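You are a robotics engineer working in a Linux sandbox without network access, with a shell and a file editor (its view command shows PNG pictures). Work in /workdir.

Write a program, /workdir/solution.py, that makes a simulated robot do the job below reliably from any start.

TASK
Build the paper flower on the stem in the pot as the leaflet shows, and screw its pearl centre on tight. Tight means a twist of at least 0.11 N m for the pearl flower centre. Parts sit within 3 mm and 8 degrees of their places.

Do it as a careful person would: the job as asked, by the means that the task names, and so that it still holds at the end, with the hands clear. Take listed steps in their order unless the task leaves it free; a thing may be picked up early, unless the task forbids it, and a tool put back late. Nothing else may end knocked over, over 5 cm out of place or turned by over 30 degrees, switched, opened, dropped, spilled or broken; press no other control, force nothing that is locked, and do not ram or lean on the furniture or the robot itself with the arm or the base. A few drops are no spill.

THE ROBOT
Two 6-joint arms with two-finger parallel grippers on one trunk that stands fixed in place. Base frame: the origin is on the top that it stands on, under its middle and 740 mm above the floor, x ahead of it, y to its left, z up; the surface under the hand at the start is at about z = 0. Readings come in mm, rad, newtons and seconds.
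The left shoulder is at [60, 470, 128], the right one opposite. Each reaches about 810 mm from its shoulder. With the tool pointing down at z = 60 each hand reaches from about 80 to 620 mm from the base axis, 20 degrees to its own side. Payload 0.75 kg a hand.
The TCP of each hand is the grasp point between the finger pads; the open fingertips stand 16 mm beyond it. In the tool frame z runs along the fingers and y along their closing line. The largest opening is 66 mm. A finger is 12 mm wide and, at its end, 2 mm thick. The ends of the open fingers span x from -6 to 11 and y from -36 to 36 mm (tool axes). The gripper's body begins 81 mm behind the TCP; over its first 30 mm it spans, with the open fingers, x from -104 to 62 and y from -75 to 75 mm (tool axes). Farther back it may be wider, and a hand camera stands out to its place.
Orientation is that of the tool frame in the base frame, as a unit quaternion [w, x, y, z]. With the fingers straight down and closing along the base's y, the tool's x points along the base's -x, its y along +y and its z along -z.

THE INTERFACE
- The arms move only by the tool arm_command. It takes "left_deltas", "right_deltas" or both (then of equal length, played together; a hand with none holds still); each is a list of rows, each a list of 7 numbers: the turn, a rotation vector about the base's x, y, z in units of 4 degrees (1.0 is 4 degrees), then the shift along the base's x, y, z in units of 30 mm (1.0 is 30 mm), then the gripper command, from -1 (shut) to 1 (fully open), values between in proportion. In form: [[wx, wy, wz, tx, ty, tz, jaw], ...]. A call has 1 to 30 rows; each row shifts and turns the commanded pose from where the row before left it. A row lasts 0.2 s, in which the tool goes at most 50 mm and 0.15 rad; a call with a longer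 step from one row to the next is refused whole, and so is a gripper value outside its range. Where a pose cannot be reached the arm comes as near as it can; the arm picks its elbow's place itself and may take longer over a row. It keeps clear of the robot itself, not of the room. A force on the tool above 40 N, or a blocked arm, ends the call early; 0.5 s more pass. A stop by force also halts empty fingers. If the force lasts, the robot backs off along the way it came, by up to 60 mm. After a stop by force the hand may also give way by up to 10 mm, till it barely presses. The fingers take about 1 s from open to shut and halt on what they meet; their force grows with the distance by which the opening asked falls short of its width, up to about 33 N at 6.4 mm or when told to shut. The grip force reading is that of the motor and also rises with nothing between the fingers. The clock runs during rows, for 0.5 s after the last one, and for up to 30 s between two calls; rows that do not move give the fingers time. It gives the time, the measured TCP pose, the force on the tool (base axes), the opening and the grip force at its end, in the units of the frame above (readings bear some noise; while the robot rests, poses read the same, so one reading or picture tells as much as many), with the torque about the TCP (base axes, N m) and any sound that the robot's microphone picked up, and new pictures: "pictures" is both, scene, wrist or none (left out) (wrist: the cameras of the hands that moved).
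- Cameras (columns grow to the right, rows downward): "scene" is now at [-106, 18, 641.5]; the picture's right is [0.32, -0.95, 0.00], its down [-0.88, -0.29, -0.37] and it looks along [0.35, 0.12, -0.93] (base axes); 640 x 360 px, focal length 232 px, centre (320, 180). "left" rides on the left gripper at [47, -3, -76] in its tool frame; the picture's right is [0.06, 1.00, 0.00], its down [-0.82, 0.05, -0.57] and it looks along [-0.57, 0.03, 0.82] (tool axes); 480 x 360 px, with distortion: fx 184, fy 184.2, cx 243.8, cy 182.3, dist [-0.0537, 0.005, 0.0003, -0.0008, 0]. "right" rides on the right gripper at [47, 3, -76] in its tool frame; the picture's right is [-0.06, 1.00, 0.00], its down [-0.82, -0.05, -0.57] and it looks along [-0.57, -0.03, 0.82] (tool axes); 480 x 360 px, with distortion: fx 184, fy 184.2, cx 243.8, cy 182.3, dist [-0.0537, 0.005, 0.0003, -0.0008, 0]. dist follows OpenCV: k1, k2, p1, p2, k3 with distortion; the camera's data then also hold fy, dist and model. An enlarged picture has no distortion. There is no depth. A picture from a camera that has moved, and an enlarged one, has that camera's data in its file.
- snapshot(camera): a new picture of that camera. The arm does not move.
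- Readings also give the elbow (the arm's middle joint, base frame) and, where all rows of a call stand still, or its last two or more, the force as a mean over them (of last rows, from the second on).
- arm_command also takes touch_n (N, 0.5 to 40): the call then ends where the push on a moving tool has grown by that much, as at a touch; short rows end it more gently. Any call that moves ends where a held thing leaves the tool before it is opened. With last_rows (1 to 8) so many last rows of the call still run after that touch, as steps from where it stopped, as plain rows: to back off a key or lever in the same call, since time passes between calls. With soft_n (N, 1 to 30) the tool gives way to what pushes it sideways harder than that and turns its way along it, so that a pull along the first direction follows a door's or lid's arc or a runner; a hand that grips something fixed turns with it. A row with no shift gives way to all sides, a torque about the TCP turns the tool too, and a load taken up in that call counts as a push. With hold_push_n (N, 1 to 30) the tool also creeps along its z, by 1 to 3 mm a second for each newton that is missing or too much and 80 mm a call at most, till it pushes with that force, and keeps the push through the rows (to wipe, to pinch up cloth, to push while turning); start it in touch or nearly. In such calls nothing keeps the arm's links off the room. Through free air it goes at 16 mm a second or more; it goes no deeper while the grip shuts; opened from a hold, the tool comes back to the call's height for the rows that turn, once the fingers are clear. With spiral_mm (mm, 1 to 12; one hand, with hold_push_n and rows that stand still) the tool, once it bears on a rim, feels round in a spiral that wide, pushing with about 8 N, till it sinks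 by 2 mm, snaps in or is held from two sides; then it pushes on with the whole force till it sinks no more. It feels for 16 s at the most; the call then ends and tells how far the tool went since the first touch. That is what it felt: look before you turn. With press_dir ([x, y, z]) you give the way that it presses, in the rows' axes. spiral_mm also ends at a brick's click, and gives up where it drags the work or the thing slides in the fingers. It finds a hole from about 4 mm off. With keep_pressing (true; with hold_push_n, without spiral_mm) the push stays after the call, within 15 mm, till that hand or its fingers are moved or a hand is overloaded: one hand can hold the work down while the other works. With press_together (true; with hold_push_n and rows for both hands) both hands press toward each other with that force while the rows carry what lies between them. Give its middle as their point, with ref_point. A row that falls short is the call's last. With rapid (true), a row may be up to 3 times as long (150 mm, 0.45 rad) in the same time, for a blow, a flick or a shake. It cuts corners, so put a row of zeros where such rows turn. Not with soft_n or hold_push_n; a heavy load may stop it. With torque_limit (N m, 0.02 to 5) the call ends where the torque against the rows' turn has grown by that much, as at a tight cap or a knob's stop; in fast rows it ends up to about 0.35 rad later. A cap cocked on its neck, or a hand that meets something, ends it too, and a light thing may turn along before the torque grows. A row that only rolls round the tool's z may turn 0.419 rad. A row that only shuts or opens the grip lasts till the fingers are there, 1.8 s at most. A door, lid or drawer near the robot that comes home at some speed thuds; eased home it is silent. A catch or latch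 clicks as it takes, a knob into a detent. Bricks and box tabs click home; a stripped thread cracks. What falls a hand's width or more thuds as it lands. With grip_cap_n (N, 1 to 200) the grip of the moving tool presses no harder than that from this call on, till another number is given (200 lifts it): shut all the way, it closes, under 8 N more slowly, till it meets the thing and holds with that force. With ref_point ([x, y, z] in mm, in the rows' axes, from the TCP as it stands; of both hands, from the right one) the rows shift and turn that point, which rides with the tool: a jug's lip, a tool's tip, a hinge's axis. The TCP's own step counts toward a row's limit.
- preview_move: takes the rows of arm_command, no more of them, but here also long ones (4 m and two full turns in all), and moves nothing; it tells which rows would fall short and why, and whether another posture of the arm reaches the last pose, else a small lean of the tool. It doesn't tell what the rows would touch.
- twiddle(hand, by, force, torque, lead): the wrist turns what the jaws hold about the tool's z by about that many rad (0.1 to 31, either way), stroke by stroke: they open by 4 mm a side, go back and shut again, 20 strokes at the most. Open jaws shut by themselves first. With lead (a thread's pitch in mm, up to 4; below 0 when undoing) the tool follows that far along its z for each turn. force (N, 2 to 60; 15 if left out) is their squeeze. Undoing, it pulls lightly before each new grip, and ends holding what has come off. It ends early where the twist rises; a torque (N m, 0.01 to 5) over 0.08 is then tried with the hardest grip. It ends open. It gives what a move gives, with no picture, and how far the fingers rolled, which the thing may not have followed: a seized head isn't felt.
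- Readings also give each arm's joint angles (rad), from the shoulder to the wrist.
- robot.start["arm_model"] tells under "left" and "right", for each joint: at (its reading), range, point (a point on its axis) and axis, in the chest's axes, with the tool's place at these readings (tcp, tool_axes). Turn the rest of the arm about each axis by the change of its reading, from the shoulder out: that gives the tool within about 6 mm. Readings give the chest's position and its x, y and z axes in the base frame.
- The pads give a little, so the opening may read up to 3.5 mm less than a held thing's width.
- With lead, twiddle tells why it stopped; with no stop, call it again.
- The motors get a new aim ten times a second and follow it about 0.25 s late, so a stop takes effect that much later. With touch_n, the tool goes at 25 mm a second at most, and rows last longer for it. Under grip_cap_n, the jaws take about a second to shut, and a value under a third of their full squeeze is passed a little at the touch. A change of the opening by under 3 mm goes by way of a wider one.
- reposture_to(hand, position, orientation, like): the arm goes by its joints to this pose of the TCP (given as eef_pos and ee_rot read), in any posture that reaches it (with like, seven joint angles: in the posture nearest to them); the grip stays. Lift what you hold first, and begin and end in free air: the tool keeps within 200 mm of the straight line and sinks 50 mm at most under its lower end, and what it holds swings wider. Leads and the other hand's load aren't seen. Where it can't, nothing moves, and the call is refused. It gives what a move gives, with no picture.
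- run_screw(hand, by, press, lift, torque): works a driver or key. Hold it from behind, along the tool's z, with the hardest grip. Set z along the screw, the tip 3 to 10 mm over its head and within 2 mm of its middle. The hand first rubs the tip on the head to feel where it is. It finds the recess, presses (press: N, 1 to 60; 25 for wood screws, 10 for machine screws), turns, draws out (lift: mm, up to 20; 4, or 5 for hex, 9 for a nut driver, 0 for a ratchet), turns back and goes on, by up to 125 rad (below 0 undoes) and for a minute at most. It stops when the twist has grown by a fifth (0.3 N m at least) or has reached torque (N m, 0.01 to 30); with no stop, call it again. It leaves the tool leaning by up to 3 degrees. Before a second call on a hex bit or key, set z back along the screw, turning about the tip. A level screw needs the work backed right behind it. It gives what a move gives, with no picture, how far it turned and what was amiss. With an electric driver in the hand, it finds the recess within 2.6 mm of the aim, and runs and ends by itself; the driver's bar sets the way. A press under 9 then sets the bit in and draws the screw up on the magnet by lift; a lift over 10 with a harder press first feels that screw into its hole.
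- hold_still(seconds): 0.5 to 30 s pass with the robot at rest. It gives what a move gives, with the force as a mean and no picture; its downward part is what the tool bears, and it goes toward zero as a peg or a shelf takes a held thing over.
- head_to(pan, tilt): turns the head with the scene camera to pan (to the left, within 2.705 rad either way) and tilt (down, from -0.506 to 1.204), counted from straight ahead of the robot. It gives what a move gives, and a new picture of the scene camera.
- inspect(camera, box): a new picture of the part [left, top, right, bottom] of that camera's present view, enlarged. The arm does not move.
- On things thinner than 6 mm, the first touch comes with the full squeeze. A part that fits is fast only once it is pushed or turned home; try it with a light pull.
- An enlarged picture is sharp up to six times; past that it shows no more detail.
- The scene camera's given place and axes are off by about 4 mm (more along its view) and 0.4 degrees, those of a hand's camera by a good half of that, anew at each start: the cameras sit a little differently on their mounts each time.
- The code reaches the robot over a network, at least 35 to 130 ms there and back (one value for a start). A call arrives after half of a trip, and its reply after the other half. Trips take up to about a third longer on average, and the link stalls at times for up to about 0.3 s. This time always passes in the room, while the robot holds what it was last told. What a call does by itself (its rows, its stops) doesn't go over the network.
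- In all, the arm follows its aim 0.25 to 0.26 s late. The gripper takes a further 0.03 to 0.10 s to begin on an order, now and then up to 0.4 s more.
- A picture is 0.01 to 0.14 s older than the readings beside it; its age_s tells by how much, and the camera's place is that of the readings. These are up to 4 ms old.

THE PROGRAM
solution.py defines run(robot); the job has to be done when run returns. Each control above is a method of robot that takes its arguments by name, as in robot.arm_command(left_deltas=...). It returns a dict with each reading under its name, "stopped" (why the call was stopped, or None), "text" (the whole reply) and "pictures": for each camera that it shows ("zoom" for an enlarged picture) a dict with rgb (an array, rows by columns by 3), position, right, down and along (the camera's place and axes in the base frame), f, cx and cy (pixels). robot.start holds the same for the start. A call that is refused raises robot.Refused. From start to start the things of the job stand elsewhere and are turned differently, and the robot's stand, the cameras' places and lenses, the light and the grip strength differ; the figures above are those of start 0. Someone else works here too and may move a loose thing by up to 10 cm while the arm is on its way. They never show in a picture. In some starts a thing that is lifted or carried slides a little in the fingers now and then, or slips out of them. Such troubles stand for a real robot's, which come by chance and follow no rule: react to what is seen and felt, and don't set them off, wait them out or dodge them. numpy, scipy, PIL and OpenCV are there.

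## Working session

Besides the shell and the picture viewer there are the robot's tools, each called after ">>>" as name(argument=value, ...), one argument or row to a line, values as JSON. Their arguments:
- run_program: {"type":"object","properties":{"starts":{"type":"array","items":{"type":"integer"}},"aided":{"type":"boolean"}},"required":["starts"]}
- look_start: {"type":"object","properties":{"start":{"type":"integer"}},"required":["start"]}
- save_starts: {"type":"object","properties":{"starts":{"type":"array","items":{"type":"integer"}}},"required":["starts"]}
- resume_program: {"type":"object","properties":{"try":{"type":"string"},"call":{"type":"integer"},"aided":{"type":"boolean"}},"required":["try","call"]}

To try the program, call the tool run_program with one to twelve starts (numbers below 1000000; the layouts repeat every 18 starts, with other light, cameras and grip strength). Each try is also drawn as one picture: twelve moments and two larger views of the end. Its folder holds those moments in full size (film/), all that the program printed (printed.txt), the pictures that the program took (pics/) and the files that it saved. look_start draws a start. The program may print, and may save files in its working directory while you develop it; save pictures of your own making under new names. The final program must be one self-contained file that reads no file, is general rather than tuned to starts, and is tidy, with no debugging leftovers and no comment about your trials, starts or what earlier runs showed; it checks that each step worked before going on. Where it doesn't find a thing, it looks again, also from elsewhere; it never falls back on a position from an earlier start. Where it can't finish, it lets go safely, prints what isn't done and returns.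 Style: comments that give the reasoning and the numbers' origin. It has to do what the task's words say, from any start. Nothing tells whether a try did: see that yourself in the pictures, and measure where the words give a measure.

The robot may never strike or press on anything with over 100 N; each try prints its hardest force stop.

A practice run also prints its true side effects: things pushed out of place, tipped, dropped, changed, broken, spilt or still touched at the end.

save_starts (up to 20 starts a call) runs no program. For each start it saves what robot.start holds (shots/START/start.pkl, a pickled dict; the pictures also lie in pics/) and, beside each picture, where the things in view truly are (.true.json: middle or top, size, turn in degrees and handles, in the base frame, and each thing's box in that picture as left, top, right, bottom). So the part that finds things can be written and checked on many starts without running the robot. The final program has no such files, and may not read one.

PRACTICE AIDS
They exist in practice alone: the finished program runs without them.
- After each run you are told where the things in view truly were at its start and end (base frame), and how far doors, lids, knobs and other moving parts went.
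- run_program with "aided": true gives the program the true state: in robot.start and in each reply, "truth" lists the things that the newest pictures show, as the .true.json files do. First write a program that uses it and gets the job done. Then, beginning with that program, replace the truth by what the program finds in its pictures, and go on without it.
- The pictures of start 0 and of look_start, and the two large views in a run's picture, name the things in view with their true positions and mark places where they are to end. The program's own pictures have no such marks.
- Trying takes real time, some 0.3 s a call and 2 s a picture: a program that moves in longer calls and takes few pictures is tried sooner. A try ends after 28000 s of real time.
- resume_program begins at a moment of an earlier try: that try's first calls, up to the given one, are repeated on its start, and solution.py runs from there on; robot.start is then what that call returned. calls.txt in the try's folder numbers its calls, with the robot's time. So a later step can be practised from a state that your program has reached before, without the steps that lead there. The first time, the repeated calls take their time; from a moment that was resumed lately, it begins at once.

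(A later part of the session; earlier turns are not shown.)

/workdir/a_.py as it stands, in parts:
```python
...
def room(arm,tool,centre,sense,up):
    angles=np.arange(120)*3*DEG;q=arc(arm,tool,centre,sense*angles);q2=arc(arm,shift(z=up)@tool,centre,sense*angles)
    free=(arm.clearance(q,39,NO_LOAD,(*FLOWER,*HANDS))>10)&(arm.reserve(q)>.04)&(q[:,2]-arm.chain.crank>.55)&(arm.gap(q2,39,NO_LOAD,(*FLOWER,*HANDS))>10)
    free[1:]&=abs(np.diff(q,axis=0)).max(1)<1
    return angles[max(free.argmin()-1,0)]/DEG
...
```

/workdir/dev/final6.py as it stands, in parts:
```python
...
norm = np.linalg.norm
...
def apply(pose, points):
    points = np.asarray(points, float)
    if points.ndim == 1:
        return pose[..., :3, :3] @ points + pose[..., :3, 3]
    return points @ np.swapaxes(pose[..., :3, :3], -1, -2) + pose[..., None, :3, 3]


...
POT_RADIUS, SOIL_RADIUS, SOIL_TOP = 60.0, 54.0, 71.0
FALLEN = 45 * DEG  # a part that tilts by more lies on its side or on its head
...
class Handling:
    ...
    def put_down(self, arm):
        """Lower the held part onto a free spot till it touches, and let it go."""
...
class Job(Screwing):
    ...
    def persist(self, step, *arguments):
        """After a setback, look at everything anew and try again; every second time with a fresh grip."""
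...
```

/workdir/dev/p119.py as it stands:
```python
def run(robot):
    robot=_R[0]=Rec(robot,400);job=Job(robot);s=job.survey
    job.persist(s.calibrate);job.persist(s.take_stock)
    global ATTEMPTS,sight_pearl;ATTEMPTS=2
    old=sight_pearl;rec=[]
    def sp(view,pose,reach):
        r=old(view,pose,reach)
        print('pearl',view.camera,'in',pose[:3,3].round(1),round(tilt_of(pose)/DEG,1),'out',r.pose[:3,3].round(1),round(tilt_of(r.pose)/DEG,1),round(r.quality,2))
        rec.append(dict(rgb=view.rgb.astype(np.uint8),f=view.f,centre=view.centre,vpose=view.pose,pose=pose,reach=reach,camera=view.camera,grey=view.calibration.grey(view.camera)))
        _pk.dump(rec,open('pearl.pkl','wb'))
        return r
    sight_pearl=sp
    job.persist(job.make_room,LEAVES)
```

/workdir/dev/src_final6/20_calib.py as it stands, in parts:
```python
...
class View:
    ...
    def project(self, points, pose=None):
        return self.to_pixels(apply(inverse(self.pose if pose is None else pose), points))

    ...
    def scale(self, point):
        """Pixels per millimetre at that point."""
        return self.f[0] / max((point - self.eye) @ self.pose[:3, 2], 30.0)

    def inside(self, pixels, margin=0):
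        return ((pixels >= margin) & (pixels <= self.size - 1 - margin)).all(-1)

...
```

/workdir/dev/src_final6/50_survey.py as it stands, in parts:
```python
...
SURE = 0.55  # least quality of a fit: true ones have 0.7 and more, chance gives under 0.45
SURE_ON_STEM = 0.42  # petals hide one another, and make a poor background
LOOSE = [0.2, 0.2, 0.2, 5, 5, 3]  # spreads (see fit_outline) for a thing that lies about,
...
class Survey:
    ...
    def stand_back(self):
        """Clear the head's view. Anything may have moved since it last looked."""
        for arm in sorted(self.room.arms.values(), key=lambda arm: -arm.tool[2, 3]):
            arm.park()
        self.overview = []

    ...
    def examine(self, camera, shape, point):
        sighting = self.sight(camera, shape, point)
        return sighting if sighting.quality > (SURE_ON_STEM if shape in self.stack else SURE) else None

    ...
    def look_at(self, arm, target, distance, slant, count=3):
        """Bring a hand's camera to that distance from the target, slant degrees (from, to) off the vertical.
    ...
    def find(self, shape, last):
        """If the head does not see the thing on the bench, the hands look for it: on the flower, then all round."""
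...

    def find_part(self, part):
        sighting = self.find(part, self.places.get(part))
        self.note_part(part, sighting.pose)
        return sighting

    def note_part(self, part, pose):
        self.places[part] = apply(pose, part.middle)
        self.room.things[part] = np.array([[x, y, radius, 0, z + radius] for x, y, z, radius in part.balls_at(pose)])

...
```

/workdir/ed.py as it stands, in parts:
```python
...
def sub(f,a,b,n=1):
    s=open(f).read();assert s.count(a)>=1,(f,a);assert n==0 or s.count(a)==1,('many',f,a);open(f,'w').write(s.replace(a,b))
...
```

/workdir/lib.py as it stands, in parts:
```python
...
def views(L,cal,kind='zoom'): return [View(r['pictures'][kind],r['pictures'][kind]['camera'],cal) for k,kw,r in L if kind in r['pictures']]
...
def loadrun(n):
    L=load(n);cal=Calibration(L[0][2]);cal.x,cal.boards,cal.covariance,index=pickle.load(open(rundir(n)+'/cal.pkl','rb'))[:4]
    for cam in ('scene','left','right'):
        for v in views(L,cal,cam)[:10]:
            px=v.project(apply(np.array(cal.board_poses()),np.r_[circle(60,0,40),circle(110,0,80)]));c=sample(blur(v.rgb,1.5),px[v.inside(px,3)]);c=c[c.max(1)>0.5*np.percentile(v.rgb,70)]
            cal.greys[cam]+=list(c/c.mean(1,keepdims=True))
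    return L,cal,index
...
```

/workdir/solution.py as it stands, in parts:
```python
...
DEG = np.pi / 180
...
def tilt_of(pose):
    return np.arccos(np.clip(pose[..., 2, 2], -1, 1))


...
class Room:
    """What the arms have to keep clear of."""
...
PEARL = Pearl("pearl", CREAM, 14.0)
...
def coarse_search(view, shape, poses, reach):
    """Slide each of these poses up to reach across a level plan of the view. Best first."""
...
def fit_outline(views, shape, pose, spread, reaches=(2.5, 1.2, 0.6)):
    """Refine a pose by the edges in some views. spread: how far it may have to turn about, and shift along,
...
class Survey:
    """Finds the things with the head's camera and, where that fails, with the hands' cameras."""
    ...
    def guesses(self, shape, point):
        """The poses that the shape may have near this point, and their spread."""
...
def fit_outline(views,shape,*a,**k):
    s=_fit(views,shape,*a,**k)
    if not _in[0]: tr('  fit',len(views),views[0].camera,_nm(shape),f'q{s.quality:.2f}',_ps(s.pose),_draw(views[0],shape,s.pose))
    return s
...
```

>>> run_program(
  starts=[119],
  aided=true,
)

```text
start 119: the program crashed; ended at 129 s after 82 calls; force stops 0; side effects: none; picture: runs/085_start119/film.png
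truly, at the start (base frame, mm): weighted flower pot middle [249.0, -2.0, 99.0], turned 177.0 degrees; green paper leaf pair middle [166.0, -134.0, 17.0], turned -17.0 degrees; green stem sleeve middle [334.0, 295.0, 29.0], turned -116.0 degrees; teal paper calyx middle [34.0, -316.0, 6.0], turned -76.0 degrees; large purple petal ring middle [456.0, 331.0, 21.0], turned 126.0 degrees; pink petal ring middle [195.0, 338.0, 18.0], turned -98.0 degrees; small white petal ring middle [432.0, -1.0, 7.0], turned -55.0 degrees; yellow stamen ring middle [308.0, 371.0, 12.0], turned -165.0 degrees; pearl flower centre middle [91.0, -4.0, 12.0], turned 126.0 degrees; blue t-shirt middle [467.0, 549.0, 34.0], its own corners (two of the hem, then the upper outer ends) [[514.0, 572.0, 6.0], [501.0, 512.0, 5.0], [480.0, 470.0, 5.0], [436.0, 579.0, 5.0]], the middle of its top edge [480.0, 493.0, 33.0], 19% lying open; petal board middle [314.0, 274.0, 3.0], turned -91.0 degrees; orange t-shirt middle [297.0, 537.0, 40.0], its own corners (two of the hem, then the upper outer ends) [[378.0, 556.0, 11.0], [298.0, 570.0, 6.0], [224.0, 604.0, 6.0], [329.0, 459.0, 11.0]], the middle of its top edge [217.0, 499.0, 16.0], 19% lying open; t-shirt tray middle [383.0, 543.0, 23.0], turned -90.0 degrees; flower leaflet middle [613.0, -18.0, 133.0], turned -90.0 degrees; leaf board middle [291.0, -271.0, 3.0], turned -104.0 degrees
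truly, at the end (base frame, mm): weighted flower pot middle [249.0, -2.0, 99.0], turned 177.0 degrees; green paper leaf pair middle [166.0, -134.0, 17.0], turned -17.0 degrees; green stem sleeve middle [334.0, 295.0, 29.0], turned -116.0 degrees; teal paper calyx middle [34.0, -316.0, 6.0], turned -76.0 degrees; large purple petal ring middle [456.0, 331.0, 21.0], turned 126.0 degrees; pink petal ring middle [195.0, 338.0, 18.0], turned -98.0 degrees; small white petal ring middle [432.0, -1.0, 7.0], turned -55.0 degrees; yellow stamen ring middle [308.0, 371.0, 12.0], turned -165.0 degrees; pearl flower centre middle [91.0, -4.0, 12.0], turned 126.0 degrees; orange t-shirt middle [297.0, 537.0, 40.0], its own corners (two of the hem, then the upper outer ends) [[378.0, 556.0, 11.0], [298.0, 570.0, 6.0], [224.0, 604.0, 6.0], [329.0, 459.0, 11.0]], the middle of its top edge [217.0, 499.0, 16.0], 19% lying open; t-shirt tray middle [383.0, 543.0, 23.0], turned -90.0 degrees; leaf board middle [291.0, -271.0, 3.0], turned -104.0 degrees; blue t-shirt middle [467.0, 549.0, 34.0], its own corners (two of the hem, then the upper outer ends) [[514.0, 572.0, 6.0], [501.0, 512.0, 5.0], [480.0, 470.0, 5.0], [436.0, 579.0, 5.0]], the middle of its top edge [480.0, 493.0, 33.0], 19% lying open; petal board middle [314.0, 274.0, 3.0], turned -91.0 degrees
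Setback: the pearl is not where it was.
Setback: the pearl is not where it was.
Traceback (most recent call last):
  File "solution.py", line 2472, in run
    job.persist(job.make_room,LEAVES)
    ~~~~~~~~~~~^^^^^^^^^^^^^^^^^^^^^^
  File "solution.py", line 2455, in _pers
    return _po(s,step,*a)
  File "solution.py", line 2302, in persist
    raise Setback(f"{ATTEMPTS} attempts have failed")
<run_path>.Setback: 2 attempts have failed
```

```bash
cd /workdir && cat src/*.py > solution.py; sed -n 30,70p lib.py; grep -n "def layer" -A16 src/20_calib.py; cat > dev/o119.py <<'E'
from lib import *
L,cal,index=loadrun('85')
V=views(L,cal)
class E:
    def zoom_on(s,*a): return s.v
e=E();S=Survey(e,cal,Room())
p=np.array([91,-4,7.])
for v in V:
    if v.f[0]>600 and v.inside(v.project(p),80) and v.scale(p)>1.5:
        poses,spread=S.guesses(PEARL,p)
        g=coarse_search(v,PEARL,poses,15+14/3)
        out=[]
        for x in g[:8]:
            f=fit_outline([v],PEARL,x.pose,spread);out.append(f"c{x.quality:.2f}/t{tilt_of(f.pose)/DEG:.0f}/q{f.quality:.2f}")
        up=[x for x in g if tilt_of(x.pose)<.01][0];f=fit_outline([v],PEARL,up.pose,spread)
        print(v.camera,round(v.scale(p),1),' '.join(out),'| up',round(up.quality,2),round(f.quality,2),round(tilt_of(f.pose)/DEG))
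E
PYTHONPATH=. timeout 100 ./py dev/o119.py
```

```text
    for h in HANDS:
        for r in [r for k,kw,r in L[1:] if h in r['pictures']][::step]: cal.add(View(r['pictures'][h],h,cal))
    pickle.dump((cal.x,cal.boards,cal.covariance),open(fn,'wb'));return cal
def views(L,cal,kind='zoom'): return [View(r['pictures'][kind],r['pictures'][kind]['camera'],cal) for k,kw,r in L if kind in r['pictures']]
def bgr(v,g=1): return (255*(np.clip(v.rgb if hasattr(v,'rgb') else v,0,255)/255)**g)[...,::-1].astype(np.uint8).copy()
def dots(im,px,col=(0,0,255),r=1,k=1):
    for p in np.reshape(px,(-1,2)): cv2.circle(im,tuple(int(x) for x in np.round(((p+.5)*k-.5)*16)),int(r*16),col,-1,cv2.LINE_AA,4)
    return im
def filepic(f): return Pic(json.load(open(f[:-4]+'.json')),file=f)
def loadrun(n):
    L=load(n);cal=Calibration(L[0][2]);cal.x,cal.boards,cal.covariance,index=pickle.load(open(rundir(n)+'/cal.pkl','rb'))[:4]
    for cam in ('scene','left','right'):
        for v in views(L,cal,cam)[:10]:
            px=v.project(apply(np.array(cal.board_poses()),np.r_[circle(60,0,40),circle(110,0,80)]));c=sample(blur(v.rgb,1.5),px[v.inside(px,3)]);c=c[c.max(1)>0.5*np.percentile(v.rgb,70)]
            cal.greys[cam]+=list(c/c.mean(1,keepdims=True))
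    return L,cal,index
NAMES=dict(zip(['green paper leaf pair','green stem sleeve','teal paper calyx','large purple petal ring','pink petal ring','small white petal ring','yellow stamen ring','pearl flower centre'],PARTS))
def show(v,p,pose,g=.8,col=(0,0,255),im=None):
    return dots(bgr(v,g) if im is None else im,v.project(apply(pose,np.concatenate([l.points for l in p.lines(apply(inverse(pose),v.eye))]))),col,r=1.2)
def loadstate(n):
    L=load(n);cal=Calibration(L[0][2]);d=pickle.load(open(sorted(glob.glob(rundir(n)+'/state_*.pkl'))[0],'rb'))
    cal.x,cal.boards,cal.greys,cal.fingertips=d['x'],d['boards'],d['greys'],d['tips'];return L,cal
def hs(h): return f"{h[:3,3]} lean {np.arctan2(h[0,2],-h[2,2])/DEG:.1f} side {h[1,2]/DEG:.1f} spin {np.arctan2(h[1,0],h[1,1])/DEG:.1f}"
def resumed(n,base):
    L=load(n);d=pickle.load(open(sorted(glob.glob(rundir(base)+'/state_*.pkl'))[-1],'rb'));cal=Calibration(d['start'])
    cal.x,cal.boards,cal.greys,cal.fingertips=d['x'],d['boards'],d['greys'],d['tips'];return L,cal
def zooms(L,cal,cam=None):
    return [(View(r['pictures']['zoom'],kw['camera'],cal),{t['name'].split()[0]:t for t in r.get('truth',[])},r['pictures']['zoom']['file']) for k,kw,r in L if k=='inspect' and cam in(None,kw['camera'])]
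117:    def layer(self, colour):
118-        """From 0 to 1, how much each pixel has of a colour (hue, saturation); for None, its brightness."""
119-        if colour not in self.layers:
120-            if colour == ANY:
121-                layer = blur(np.log(self.rgb + 25), 1.2)
122-            elif colour is None:
123-                layer = 1.5 * np.log(self.rgb.mean(2) + 20)
124-            else:
125-                along = self.chroma * np.exp(-1j * colour[0] * DEG) / colour[1]
126-                layer = np.clip(1.6 * (along.real - 1.5 * abs(along.imag)) - 0.45, 0, 1)
127-                if colour[1] <= 0.1:  # nearly white: the tint tells it in the shade, the brightness in the light
128-                    layer = 0.6 * layer + self.layer(None)
129-            self.layers[colour] = blur(layer, 0.9)
130-        return self.layers[colour]
131-
132-
133-class Calibration:
Traceback (most recent call last):
  File "/workdir/dev/o119.py", line 1, in <module>
    from lib import *
  File "/workdir/lib.py", line 2, in <module>
    for _f in sorted(glob.glob('/workdir/src/*.py')): exec(compile(open(_f).read(),_f,'exec'))
                                                      ~~~~^^^^^^^^^^^^^^^^^^^^^^^^^^^^^^^^^^^^
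  File "/workdir/src/10_geom.py", line 5, in <module>
    import cv2
ModuleNotFoundError: No module named 'cv2'
```

```bash
cd /workdir && cat py; ls runs/085_start119; cp dev/o119.py o119.py; ls runs/085_start119/cal.pkl || sed -i "s/L,cal,index=loadrun/L,cal=loadstate/" o119.py; timeout 100 ./py o119.py
```

```text
#!/bin/bash
export OMP_NUM_THREADS=1 OPENBLAS_NUM_THREADS=1 PYTHONPATH=$PYTHONPATH:/workdir
cd /workdir; exec python "$@"
calls.txt
film
film.png
log.pkl
o001.jpg
o002.jpg
o003.jpg
o004.jpg
o005.jpg
o006.jpg
o007.jpg
o008.jpg
o009.jpg
o010.jpg
o011.jpg
o012.jpg
o013.jpg
o014.jpg
o015.jpg
o016.jpg
o017.jpg
o018.jpg
o019.jpg
o020.jpg
o021.jpg
o022.jpg
o023.jpg
o024.jpg
o025.jpg
o026.jpg
o027.jpg
o028.jpg
o029.jpg
o030.jpg
pics
printed.txt
solution.py
trace.txt
ls: cannot access 'runs/085_start119/cal.pkl': No such file or directory
Traceback (most recent call last):
  File "/workdir/o119.py", line 2, in <module>
    L,cal=loadstate('85')
          ~~~~~~~~~^^^^^^
  File "/workdir/lib.py", line 50, in loadstate
    L=load(n);cal=Calibration(L[0][2]);d=pickle.load(open(sorted(glob.glob(rundir(n)+'/state_*.pkl'))[0],'rb'))
                                                          ~~~~~~~~~~~~~~~~~~~~~~~~~~~~~~~~~~~~~~~~~~~^^^
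IndexError: list index out of range
```

```bash
cd /workdir && sed -i "s/L,cal=loadstate('85')/L=load('85');cal=calib('85',force=True);pickle.dump((cal.x,cal.boards,cal.greys),open('c85.pkl','wb'))/" o119.py; timeout 100 ./py o119.py; tail -12 runs/085_start119/trace.txt | cut -c1-200
```

```text
scene 1.6 c0.29/t91/q0.60 c0.29/t91/q0.65 c0.26/t93/q0.46 c0.26/t7/q0.60 c0.25/t90/q0.58 c0.25/t7/q0.57 c0.25/t92/q0.67 c0.25/t91/q0.61 | up 0.26 0.6 7
scene 2.1 c0.32/t94/q0.60 c0.32/t91/q0.50 c0.29/t92/q0.44 c0.28/t6/q0.56 c0.28/t94/q0.57 c0.28/t6/q0.56 c0.27/t89/q0.59 c0.27/t94/q0.63 | up 0.28 0.56 6
scene 2.1 c0.32/t93/q0.53 c0.32/t93/q0.64 c0.30/t92/q0.47 c0.28/t93/q0.61 c0.28/t6/q0.55 c0.28/t6/q0.55 c0.27/t88/q0.65 c0.27/t96/q0.66 | up 0.28 0.55 6
right 4.8 c0.33/t2/q0.78 c0.31/t1/q0.78 c0.27/t97/q0.49 c0.27/t93/q0.56 c0.26/t90/q0.57 c0.26/t102/q0.58 c0.26/t16/q0.63 c0.26/t15/q0.62 | up 0.33 0.78 2
scene 2.1 c0.32/t92/q0.47 c0.32/t94/q0.64 c0.30/t92/q0.38 c0.28/t93/q0.57 c0.28/t6/q0.54 c0.28/t6/q0.55 c0.27/t97/q0.68 c0.27/t89/q0.60 | up 0.28 0.54 6
scene 2.1 c0.32/t93/q0.63 c0.32/t92/q0.54 c0.30/t93/q0.38 c0.28/t7/q0.55 c0.28/t93/q0.61 c0.28/t6/q0.56 c0.27/t98/q0.69 c0.27/t89/q0.61 | up 0.28 0.55 7
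right 4.8 c0.33/t1/q0.79 c0.33/t2/q0.79 c0.28/t97/q0.52 c0.27/t93/q0.56 c0.26/t105/q0.57 c0.26/t91/q0.57 c0.26/t20/q0.63 c0.26/t102/q0.59 | up 0.33 0.79 1
[74 0s]   rec scene purple ring q0.93 [456.6 336.4   4. ] ax[-0.2 -0.7] tilt 0.7 yaw 6.9 o022
[75 0s]   rec scene pink ring q0.95 [193.1 341.7   6.2] ax[ 0.2 -0.9] tilt 0.9 yaw 21.8 o023
[76 0s]   rec scene white ring q0.98 [430.2   3.6   0.5] ax[0.6 0.4] tilt 0.7 yaw 17.7 o024
[77 0s]   rec scene stamen ring q0.99 [305.3 373.5   7.4] ax[1.  0.9] tilt 1.4 yaw 13.0 o025
[78 0s]   rec scene pearl q0.64 [80.1  1.7 11.1] ax[ 50.6 -26.7] tilt 93.3 yaw -14.7 o026
[79 0s]   rec scene white ring q0.98 [430.2   3.6   0.4] ax[0.6 0.5] tilt 0.8 yaw 17.7 o027
[80 0s]   rec scene pearl q0.63 [80.1  2.  11.4] ax[ 49.9 -28. ] tilt 93.0 yaw -14.4 o028
[80 0s] choose_grip pick pearl right [10.  0. 11.] lean -90.0 side 0.0 spin 30.0
[82 0s]   rec right pearl q0.53 [81.9 -1.5  5.1] ax[ 51.8 -24.5] tilt 90.9 yaw -14.3 o029
[82 0s]   fit 2 right pearl q0.57 [82.  -2.6  4.4] ax[ 53.1 -21.4] tilt 93.1 yaw -16.6 o030
[82 0s] SETBACK the pearl is not where it was
[82 0s] SETBACK 2 attempts have failed
```

```bash
cd /workdir && grep -h "rec scene pearl" runs/0[4-8]*/trace.txt | grep -E "tilt [0-9]\.[0-9] " | sed 's/.* q\(0\..\).*/\1/' | cut -c1-3 | sort | uniq -c | tr '\n' ' '; grep -n "find_part" src/*.py; cat > e_.py <<'E'
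from ed import *
sub('src/50_survey.py','''    def find_part(self, part):
        sighting = self.find(part, self.places.get(part))
''','''    def second_opinion(self, part, sighting):
        """In some lights the head cannot tell whether a small part stands or lies. From close by, a hand can."""
        place = apply(sighting.pose, part.middle)
        for arm in sorted(self.room.arms.values(), key=lambda arm: norm(arm.chain.shoulder - place)):
            close_up = self.look_at(arm, place, 200, (15, 35)) and self.examine(arm.hand, part, place)
            self.stand_back()
            if close_up and close_up.quality > max(sighting.quality, 0.65):  # a wrong attitude fits up to 0.6 here
                return close_up if abs(tilt_of(close_up.pose) - tilt_of(sighting.pose)) > FALLEN else sighting
        return sighting

    def find_part(self, part):
        sighting = self.find(part, self.places.get(part))
        if sighting.quality < CERTAIN and apply(sighting.pose, part.middle)[2] < 40:  # on the bench, not perched
            self.note_part(part, sighting.pose)
            sighting = self.second_opinion(part, sighting)
''')
sub('src/50_survey.py','''SURE_ON_STEM =''','''CERTAIN = 0.72  # seen from the head, the right part in a wrong attitude can fit nearly so well
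SURE_ON_STEM =''')
E
./py e_.py; awk 'length>120' src/*.py; sed -n '/def take_stock/,/def check_stack/p' src/50_survey.py; sed -n '/def stand_back/,/^$/p' src/50_survey.py; cat >> dev/p119.py <<'E'
    arm=job.persist(job.fetch,PEARL);print('held',arm.width)
    job.put_down(arm);s.stand_back()
    x=s.find_part(PEARL);print(x.quality,tilt_of(x.pose)/DEG)
E
./b.sh p119
```

```text
      2 0.2       4 0.3       1 0.4      35 0.5      64 0.6     159 0.7      27 0.8       3 0.9 src/50_survey.py:219:    def find_part(self, part):
src/60_job.py:204:                sighting, best = survey.find_part(part), []
src/60_job.py:295:            sighting = self.survey.find_part(part)
    def take_stock(self):
        """Where everything is now, for keeping clear of it. What the head misses is sought when its turn comes."""
        self.stand_back()
        self.find_leaflet()
        self.find_pot()
        for part in PARTS[len(self.stack):]:
            if all(arm.held is not part for arm in self.room.arms.values()):
                sighting = self.glance(part, self.places.get(part))
                if sighting:
                    self.note_part(part, sighting.pose)

    def note_pot(self, place, coming=()):
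        """Its bulk is that of the flower so far, and of the parts that are about to come."""
        self.pot = place * [1, 1, 0]
        x, y, _ = place
        bloom = []
        for part in (*self.stack, *coming):
            seat = seat_of(part)
            if part is LEAVES and self.uncovered:
                balls = part.balls_at(shift(x, y, seat) @ turn(2, self.leaf_yaw))
                bloom += [[*centre, radius, seat, z + radius] for *centre, z, radius in balls]
            else:
                bloom.append([x, y, part.span, seat, seat + (part.balls[:, 2] + part.balls[:, 3]).max()])
        pot = [[x, y, POT_RADIUS, 0, SOIL_TOP - 5], [x, y, STEM_RADIUS, 0, STEM_TOP]]  # fingers may touch the soil
        self.room.things.update(zip(FLOWER, (np.array(pot), np.reshape(bloom, (-1, 5)))))
    def stand_back(self):
        """Clear the head's view. Anything may have moved since it last looked."""
        for arm in sorted(self.room.arms.values(), key=lambda arm: -arm.tool[2, 3]):
            arm.park()
        self.overview = []

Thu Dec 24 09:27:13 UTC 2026
```

>>> run_program(
  starts=[119],
  aided=true,
)

```text
start 119: the program ran to its end; ended at 249 s after 144 calls; force stops 0; side effects: none; picture: runs/086_start119/film.png
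truly, at the start (base frame, mm): weighted flower pot middle [249.0, -2.0, 99.0], turned 177.0 degrees; green paper leaf pair middle [166.0, -134.0, 17.0], turned -17.0 degrees; green stem sleeve middle [334.0, 295.0, 29.0], turned -116.0 degrees; teal paper calyx middle [34.0, -316.0, 6.0], turned -76.0 degrees; large purple petal ring middle [456.0, 331.0, 21.0], turned 126.0 degrees; pink petal ring middle [195.0, 338.0, 18.0], turned -98.0 degrees; small white petal ring middle [432.0, -1.0, 7.0], turned -55.0 degrees; yellow stamen ring middle [308.0, 371.0, 12.0], turned -165.0 degrees; pearl flower centre middle [91.0, -4.0, 12.0], turned 126.0 degrees; blue t-shirt middle [467.0, 549.0, 34.0], its own corners (two of the hem, then the upper outer ends) [[514.0, 572.0, 6.0], [501.0, 512.0, 5.0], [480.0, 470.0, 5.0], [436.0, 579.0, 5.0]], the middle of its top edge [480.0, 493.0, 33.0], 19% lying open; petal board middle [314.0, 274.0, 3.0], turned -91.0 degrees; orange t-shirt middle [297.0, 537.0, 40.0], its own corners (two of the hem, then the upper outer ends) [[378.0, 556.0, 11.0], [298.0, 570.0, 6.0], [224.0, 604.0, 6.0], [329.0, 459.0, 11.0]], the middle of its top edge [217.0, 499.0, 16.0], 19% lying open; t-shirt tray middle [383.0, 543.0, 23.0], turned -90.0 degrees; flower leaflet middle [613.0, -18.0, 133.0], turned -90.0 degrees; leaf board middle [291.0, -271.0, 3.0], turned -104.0 degrees
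truly, at the end (base frame, mm): weighted flower pot middle [249.0, -2.0, 99.0], turned 177.0 degrees; green paper leaf pair middle [166.0, -134.0, 17.0], turned -17.0 degrees; green stem sleeve middle [334.0, 295.0, 29.0], turned -116.0 degrees; teal paper calyx middle [34.0, -316.0, 6.0], turned -76.0 degrees; large purple petal ring middle [456.0, 331.0, 21.0], turned 126.0 degrees; pink petal ring middle [195.0, 338.0, 18.0], turned -98.0 degrees; small white petal ring middle [432.0, -1.0, 7.0], turned -55.0 degrees; yellow stamen ring middle [308.0, 371.0, 12.0], turned -165.0 degrees; pearl flower centre middle [330.0, -201.0, 18.0], turned 70.0 degrees; orange t-shirt middle [297.0, 537.0, 40.0], its own corners (two of the hem, then the upper outer ends) [[378.0, 556.0, 11.0], [298.0, 570.0, 6.0], [224.0, 604.0, 6.0], [329.0, 459.0, 11.0]], the middle of its top edge [217.0, 499.0, 16.0], 19% lying open; t-shirt tray middle [383.0, 543.0, 23.0], turned -90.0 degrees; blue t-shirt middle [467.0, 549.0, 34.0], its own corners (two of the hem, then the upper outer ends) [[514.0, 572.0, 6.0], [501.0, 512.0, 5.0], [480.0, 470.0, 5.0], [436.0, 579.0, 5.0]], the middle of its top edge [480.0, 493.0, 33.0], 19% lying open; leaf board middle [291.0, -271.0, 3.0], turned -104.0 degrees; petal board middle [314.0, 274.0, 3.0], turned -91.0 degrees
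Setback: the pearl is not where it was.
pearl right in [91.4 -4.5  2.4] 4.3 out [91.2 -4.1 -1.7] 1.4 0.88
pearl right in [91.2 -4.1 -1.7] 1.4 out [90.9 -3.8  0.2] 0.2 0.98
pearl right in [ 330.8 -201.1    6.8] 7.1 out [ 331.1 -201.     9.6] 3.6 0.8
pearl right in [ 331.1 -201.     9.6] 3.6 out [ 330.3 -201.2    6.2] 2.2 0.92
held 26.3
0.7784431137724551 6.599081983020371
```

```bash
cd /workdir && cat src/*.py > solution.py; grep -i "pearl\|SETBACK" runs/086_start119/trace.txt | cut -c1-140 | head -40
```

```text
[61 0s]   rec scene pearl q0.57 [79.7  1.8 11.4] ax[ 51.1 -25.9] tilt 91.6 yaw -19.2 o012
[63 0s]   rec scene pearl q0.64 [80.2  2.3 11.2] ax[ 49.8 -28.1] tilt 93.2 yaw -15.0 o014
[65 0s]   rec right pearl q0.65 [90.9 -4.5  1.3] ax[ 1.1 -0.3] tilt 1.2 yaw 19.7 o015
[68 0s]   rec left pearl q0.65 [88.7 -2.2  2.3] ax[12.6  2. ] tilt 12.8 yaw -8.1 o016
[69 127s] choose_grip pick pearl right [10.  0. 11.] lean -90.0 side 0.0 spin 30.0
[71 0s]   rec right pearl q0.52 [81.7 -1.2  5.6] ax[ 51.7 -24.6] tilt 91.1 yaw -14.7 o017
[71 0s]   fit 2 right pearl q0.57 [82.  -2.1  4.6] ax[ 52.6 -22.5] tilt 93.4 yaw -14.2 o018
[71 0s] SETBACK the pearl is not where it was
[84 0s]   rec scene pearl q0.59 [80.1  1.4  9.6] ax[ 51.9 -24.1] tilt 92.0 yaw -17.8 o028
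[86 0s]   rec scene pearl q0.62 [79.9  2.1 11.9] ax[ 50.2 -27.5] tilt 92.7 yaw -16.2 o030
[88 0s]   rec right pearl q0.68 [91.4 -4.5  2.4] ax[3.9 1.8] tilt 4.3 yaw 19.8 o031
[89 160s] choose_grip pick pearl right [ 2.1  0.  19.5] lean 6.0 side 0.0 spin 0.0
[91 0s]   pearl q0.88 [91.2 -4.1 -1.7] ax[0.1 1.4] tilt 1.4 yaw 19.8 moved [-0.2  0.4 -4.2] o032
[94 0s]   pearl q0.98 [90.9 -3.8  0.2] ax[0.2 0. ] tilt 0.2 yaw 23.3 moved [-0.2  0.3  2. ] o033
[114 0s]   rec scene pearl q0.81 [ 330.8 -201.1    6.8] ax[-6.1  3.6] tilt 7.1 yaw 19.5 o034
[115 0s]   rec scene pearl q0.32 [246.1 -26.4  83.9] ax[36.4 44. ] tilt 85.1 yaw 10.0 o035
[115 0s]   rec scene pearl q0.32 [252.9 -65.1  99.1] ax[-22.3  52.5] tilt 95.2 yaw 3.0 o036
[115 0s] choose_grip pearl right [ 3.2  0.  19.7] lean -10.0 side 0.0 spin -120.0
[117 0s]   pearl q0.80 [ 331.1 -201.     9.6] ax[ 2.5 -2.6] tilt 3.6 yaw -2.3 moved [0.3 0.1 2.8] o037
[120 0s]   pearl q0.92 [ 330.3 -201.2    6.2] ax[2. 1.] tilt 2.2 yaw 33.8 moved [-0.8 -0.1 -3.4] o038
[143 0s]   rec scene pearl q0.78 [ 331.4 -200.     6. ] ax[-5.5  3.6] tilt 6.6 yaw 19.4 o039
[144 0s]   rec scene pearl q0.31 [246.  -26.5  83.9] ax[35.8 44.4] tilt 84.1 yaw 14.4 o040
[144 0s]   rec scene pearl q0.32 [252.8 -65.2  99.1] ax[-22.2  52.5] tilt 95.3 yaw 0.4 o041
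```

```bash
cd /workdir && cat > e_.py <<'E'
from ed import *
f='src/50_survey.py'
sub(f,'''"""In some lights the head cannot tell whether a small part stands or lies. From close by, a hand can."""
        place = apply(sighting.pose, part.middle)
''','''"""In some lights a small part that stands looks fallen to the head. From close by, a hand sees it better."""
        self.note_part(part, sighting.pose)
        place = self.places[part]
''')
sub(f,'place, 200, (15, 35))','place, 170, (15, 35))')
sub(f,'''            if close_up and close_up.quality > max(sighting.quality, 0.65):  # a wrong attitude fits up to 0.6 here
                return close_up if abs(tilt_of(close_up.pose) - tilt_of(sighting.pose)) > FALLEN else sighting
''','''            if close_up:
                return close_up if tilt_of(close_up.pose) < FALLEN else sighting
''')
sub(f,'''        if sighting.quality < CERTAIN and apply(sighting.pose, part.middle)[2] < 40:  # on the bench, not perched
            self.note_part(part, sighting.pose)
''','''        on_bench = apply(sighting.pose, part.middle)[2] < SOIL_TOP / 2
        if on_bench and tilt_of(sighting.pose) > FALLEN and sighting.quality < CERTAIN:
''')
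sub(f,'CERTAIN = 0.72  # seen from the head, the right part in a wrong attitude can fit nearly so well','CERTAIN = 0.78  # seen from the head, the right part in a wrong attitude can fit up to 0.7')
E
./py e_.py; awk 'length>120' src/*.py; sed -n '/def second_opinion/,/def note_part/p' src/50_survey.py; head -n -3 dev/p119.py > t_ && mv t_ dev/p119.py; ./b.sh p119
```

```text
    def second_opinion(self, part, sighting):
        """In some lights a small part that stands looks fallen to the head. From close by, a hand sees it better."""
        self.note_part(part, sighting.pose)
        place = self.places[part]
        for arm in sorted(self.room.arms.values(), key=lambda arm: norm(arm.chain.shoulder - place)):
            close_up = self.look_at(arm, place, 170, (15, 35)) and self.examine(arm.hand, part, place)
            self.stand_back()
            if close_up:
                return close_up if tilt_of(close_up.pose) < FALLEN else sighting
        return sighting

    def find_part(self, part):
        sighting = self.find(part, self.places.get(part))
        on_bench = apply(sighting.pose, part.middle)[2] < SOIL_TOP / 2
        if on_bench and tilt_of(sighting.pose) > FALLEN and sighting.quality < CERTAIN:
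            sighting = self.second_opinion(part, sighting)
        self.note_part(part, sighting.pose)
        return sighting

    def note_part(self, part, pose):
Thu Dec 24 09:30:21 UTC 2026
```

>>> run_program(
  starts=[119],
  aided=true,
)

```text
start 119: the program ran to its end; ended at 151 s after 94 calls; force stops 0; side effects: none; picture: runs/087_start119/film.png
truly, at the start (base frame, mm): weighted flower pot middle [249.0, -2.0, 99.0], turned 177.0 degrees; green paper leaf pair middle [166.0, -134.0, 17.0], turned -17.0 degrees; green stem sleeve middle [334.0, 295.0, 29.0], turned -116.0 degrees; teal paper calyx middle [34.0, -316.0, 6.0], turned -76.0 degrees; large purple petal ring middle [456.0, 331.0, 21.0], turned 126.0 degrees; pink petal ring middle [195.0, 338.0, 18.0], turned -98.0 degrees; small white petal ring middle [432.0, -1.0, 7.0], turned -55.0 degrees; yellow stamen ring middle [308.0, 371.0, 12.0], turned -165.0 degrees; pearl flower centre middle [91.0, -4.0, 12.0], turned 126.0 degrees; blue t-shirt middle [467.0, 549.0, 34.0], its own corners (two of the hem, then the upper outer ends) [[514.0, 572.0, 6.0], [501.0, 512.0, 5.0], [480.0, 470.0, 5.0], [436.0, 579.0, 5.0]], the middle of its top edge [480.0, 493.0, 33.0], 19% lying open; petal board middle [314.0, 274.0, 3.0], turned -91.0 degrees; orange t-shirt middle [297.0, 537.0, 40.0], its own corners (two of the hem, then the upper outer ends) [[378.0, 556.0, 11.0], [298.0, 570.0, 6.0], [224.0, 604.0, 6.0], [329.0, 459.0, 11.0]], the middle of its top edge [217.0, 499.0, 16.0], 19% lying open; t-shirt tray middle [383.0, 543.0, 23.0], turned -90.0 degrees; flower leaflet middle [613.0, -18.0, 133.0], turned -90.0 degrees; leaf board middle [291.0, -271.0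, 3.0], turned -104.0 degrees
truly, at the end (base frame, mm): weighted flower pot middle [249.0, -2.0, 99.0], turned 177.0 degrees; green paper leaf pair middle [166.0, -134.0, 17.0], turned -17.0 degrees; green stem sleeve middle [334.0, 295.0, 29.0], turned -116.0 degrees; teal paper calyx middle [34.0, -316.0, 6.0], turned -76.0 degrees; large purple petal ring middle [456.0, 331.0, 21.0], turned 126.0 degrees; pink petal ring middle [195.0, 338.0, 18.0], turned -98.0 degrees; small white petal ring middle [432.0, -1.0, 7.0], turned -55.0 degrees; yellow stamen ring middle [308.0, 371.0, 12.0], turned -165.0 degrees; pearl flower centre middle [153.0, 39.0, 12.0], turned 127.0 degrees; orange t-shirt middle [297.0, 537.0, 40.0], its own corners (two of the hem, then the upper outer ends) [[378.0, 556.0, 11.0], [298.0, 570.0, 6.0], [224.0, 604.0, 6.0], [329.0, 459.0, 11.0]], the middle of its top edge [217.0, 499.0, 16.0], 19% lying open; t-shirt tray middle [383.0, 543.0, 23.0], turned -90.0 degrees; blue t-shirt middle [467.0, 549.0, 34.0], its own corners (two of the hem, then the upper outer ends) [[514.0, 572.0, 6.0], [501.0, 512.0, 5.0], [480.0, 470.0, 5.0], [436.0, 579.0, 5.0]], the middle of its top edge [480.0, 493.0, 33.0], 19% lying open; leaf board middle [291.0, -271.0, 3.0], turned -104.0 degrees; petal board middle [314.0, 274.0, 3.0], turned -91.0 degrees
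pearl right in [90.9 -4.6  0.7] 2.4 out [91.6 -4.  -1.8] 0.7 0.88
pearl right in [91.6 -4.  -1.8] 0.7 out [86.5 -7.9 -6.1] 2.9 0.24
Setback: the pearl is not where it was.
```

```bash
cd /workdir && cat src/*.py > solution.py; ./py -m py_compile solution.py; cp solution.py dev/final7.py; mkdir -p dev/src_final7; cp src/*.py dev/src_final7/; grep -i "pearl\|SETBACK" runs/087_start119/trace.txt | cut -c1-140 | head -20; grep -n "open(\|pickle\|truth\|imwrite\|start [0-9]" solution.py; md5sum solution.py
```

```text
[61 0s]   rec scene pearl q0.63 [80.6  1.6 10.1] ax[ 50.6 -26.6] tilt 94.3 yaw -10.9 o012
[63 0s]   rec scene pearl q0.63 [80.2  1.9 11.2] ax[ 49.7 -28.3] tilt 93.1 yaw -15.2 o014
[65 0s]   rec right pearl q0.68 [90.9 -4.6  0.7] ax[2.4 0.4] tilt 2.4 yaw -3.0 o015
[66 113s] choose_grip pick pearl right [ 2.1  0.  19.5] lean 6.0 side 0.0 spin -30.0
[68 0s]   pearl q0.89 [91.6 -4.  -1.8] ax[0.1 0.7] tilt 0.7 yaw -6.4 moved [ 0.7  0.6 -2.5] o016
[71 0s]   pearl q0.24 [86.5 -7.9 -6.1] ax[-0.5  2.8] tilt 2.9 yaw -20.8 moved [-5.1 -3.9 -4.3] o017
[71 0s] SETBACK the pearl is not where it was
[84 0s]   rec scene pearl q0.13 [ 77.7 -21.5  15.4] ax[-54.8   8.2] tilt 104.8 yaw -5.3 o027
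[89 0s]   rec scene pearl q0.66 [148.7  41.9  -5. ] ax[55.8 -1.2] tilt 102.9 yaw 10.0 o028
[91 0s]   rec scene pearl q0.66 [148.9  40.    9. ] ax[40.   4.8] tilt 135.3 yaw 25.0 o030
[93 0s]   rec left pearl q0.78 [153.1  41.3   0.4] ax[-1.6  1.2] tilt 1.9 yaw -3.3 o031
c71411392fb15b636fbf7297933f97f1  solution.py
```

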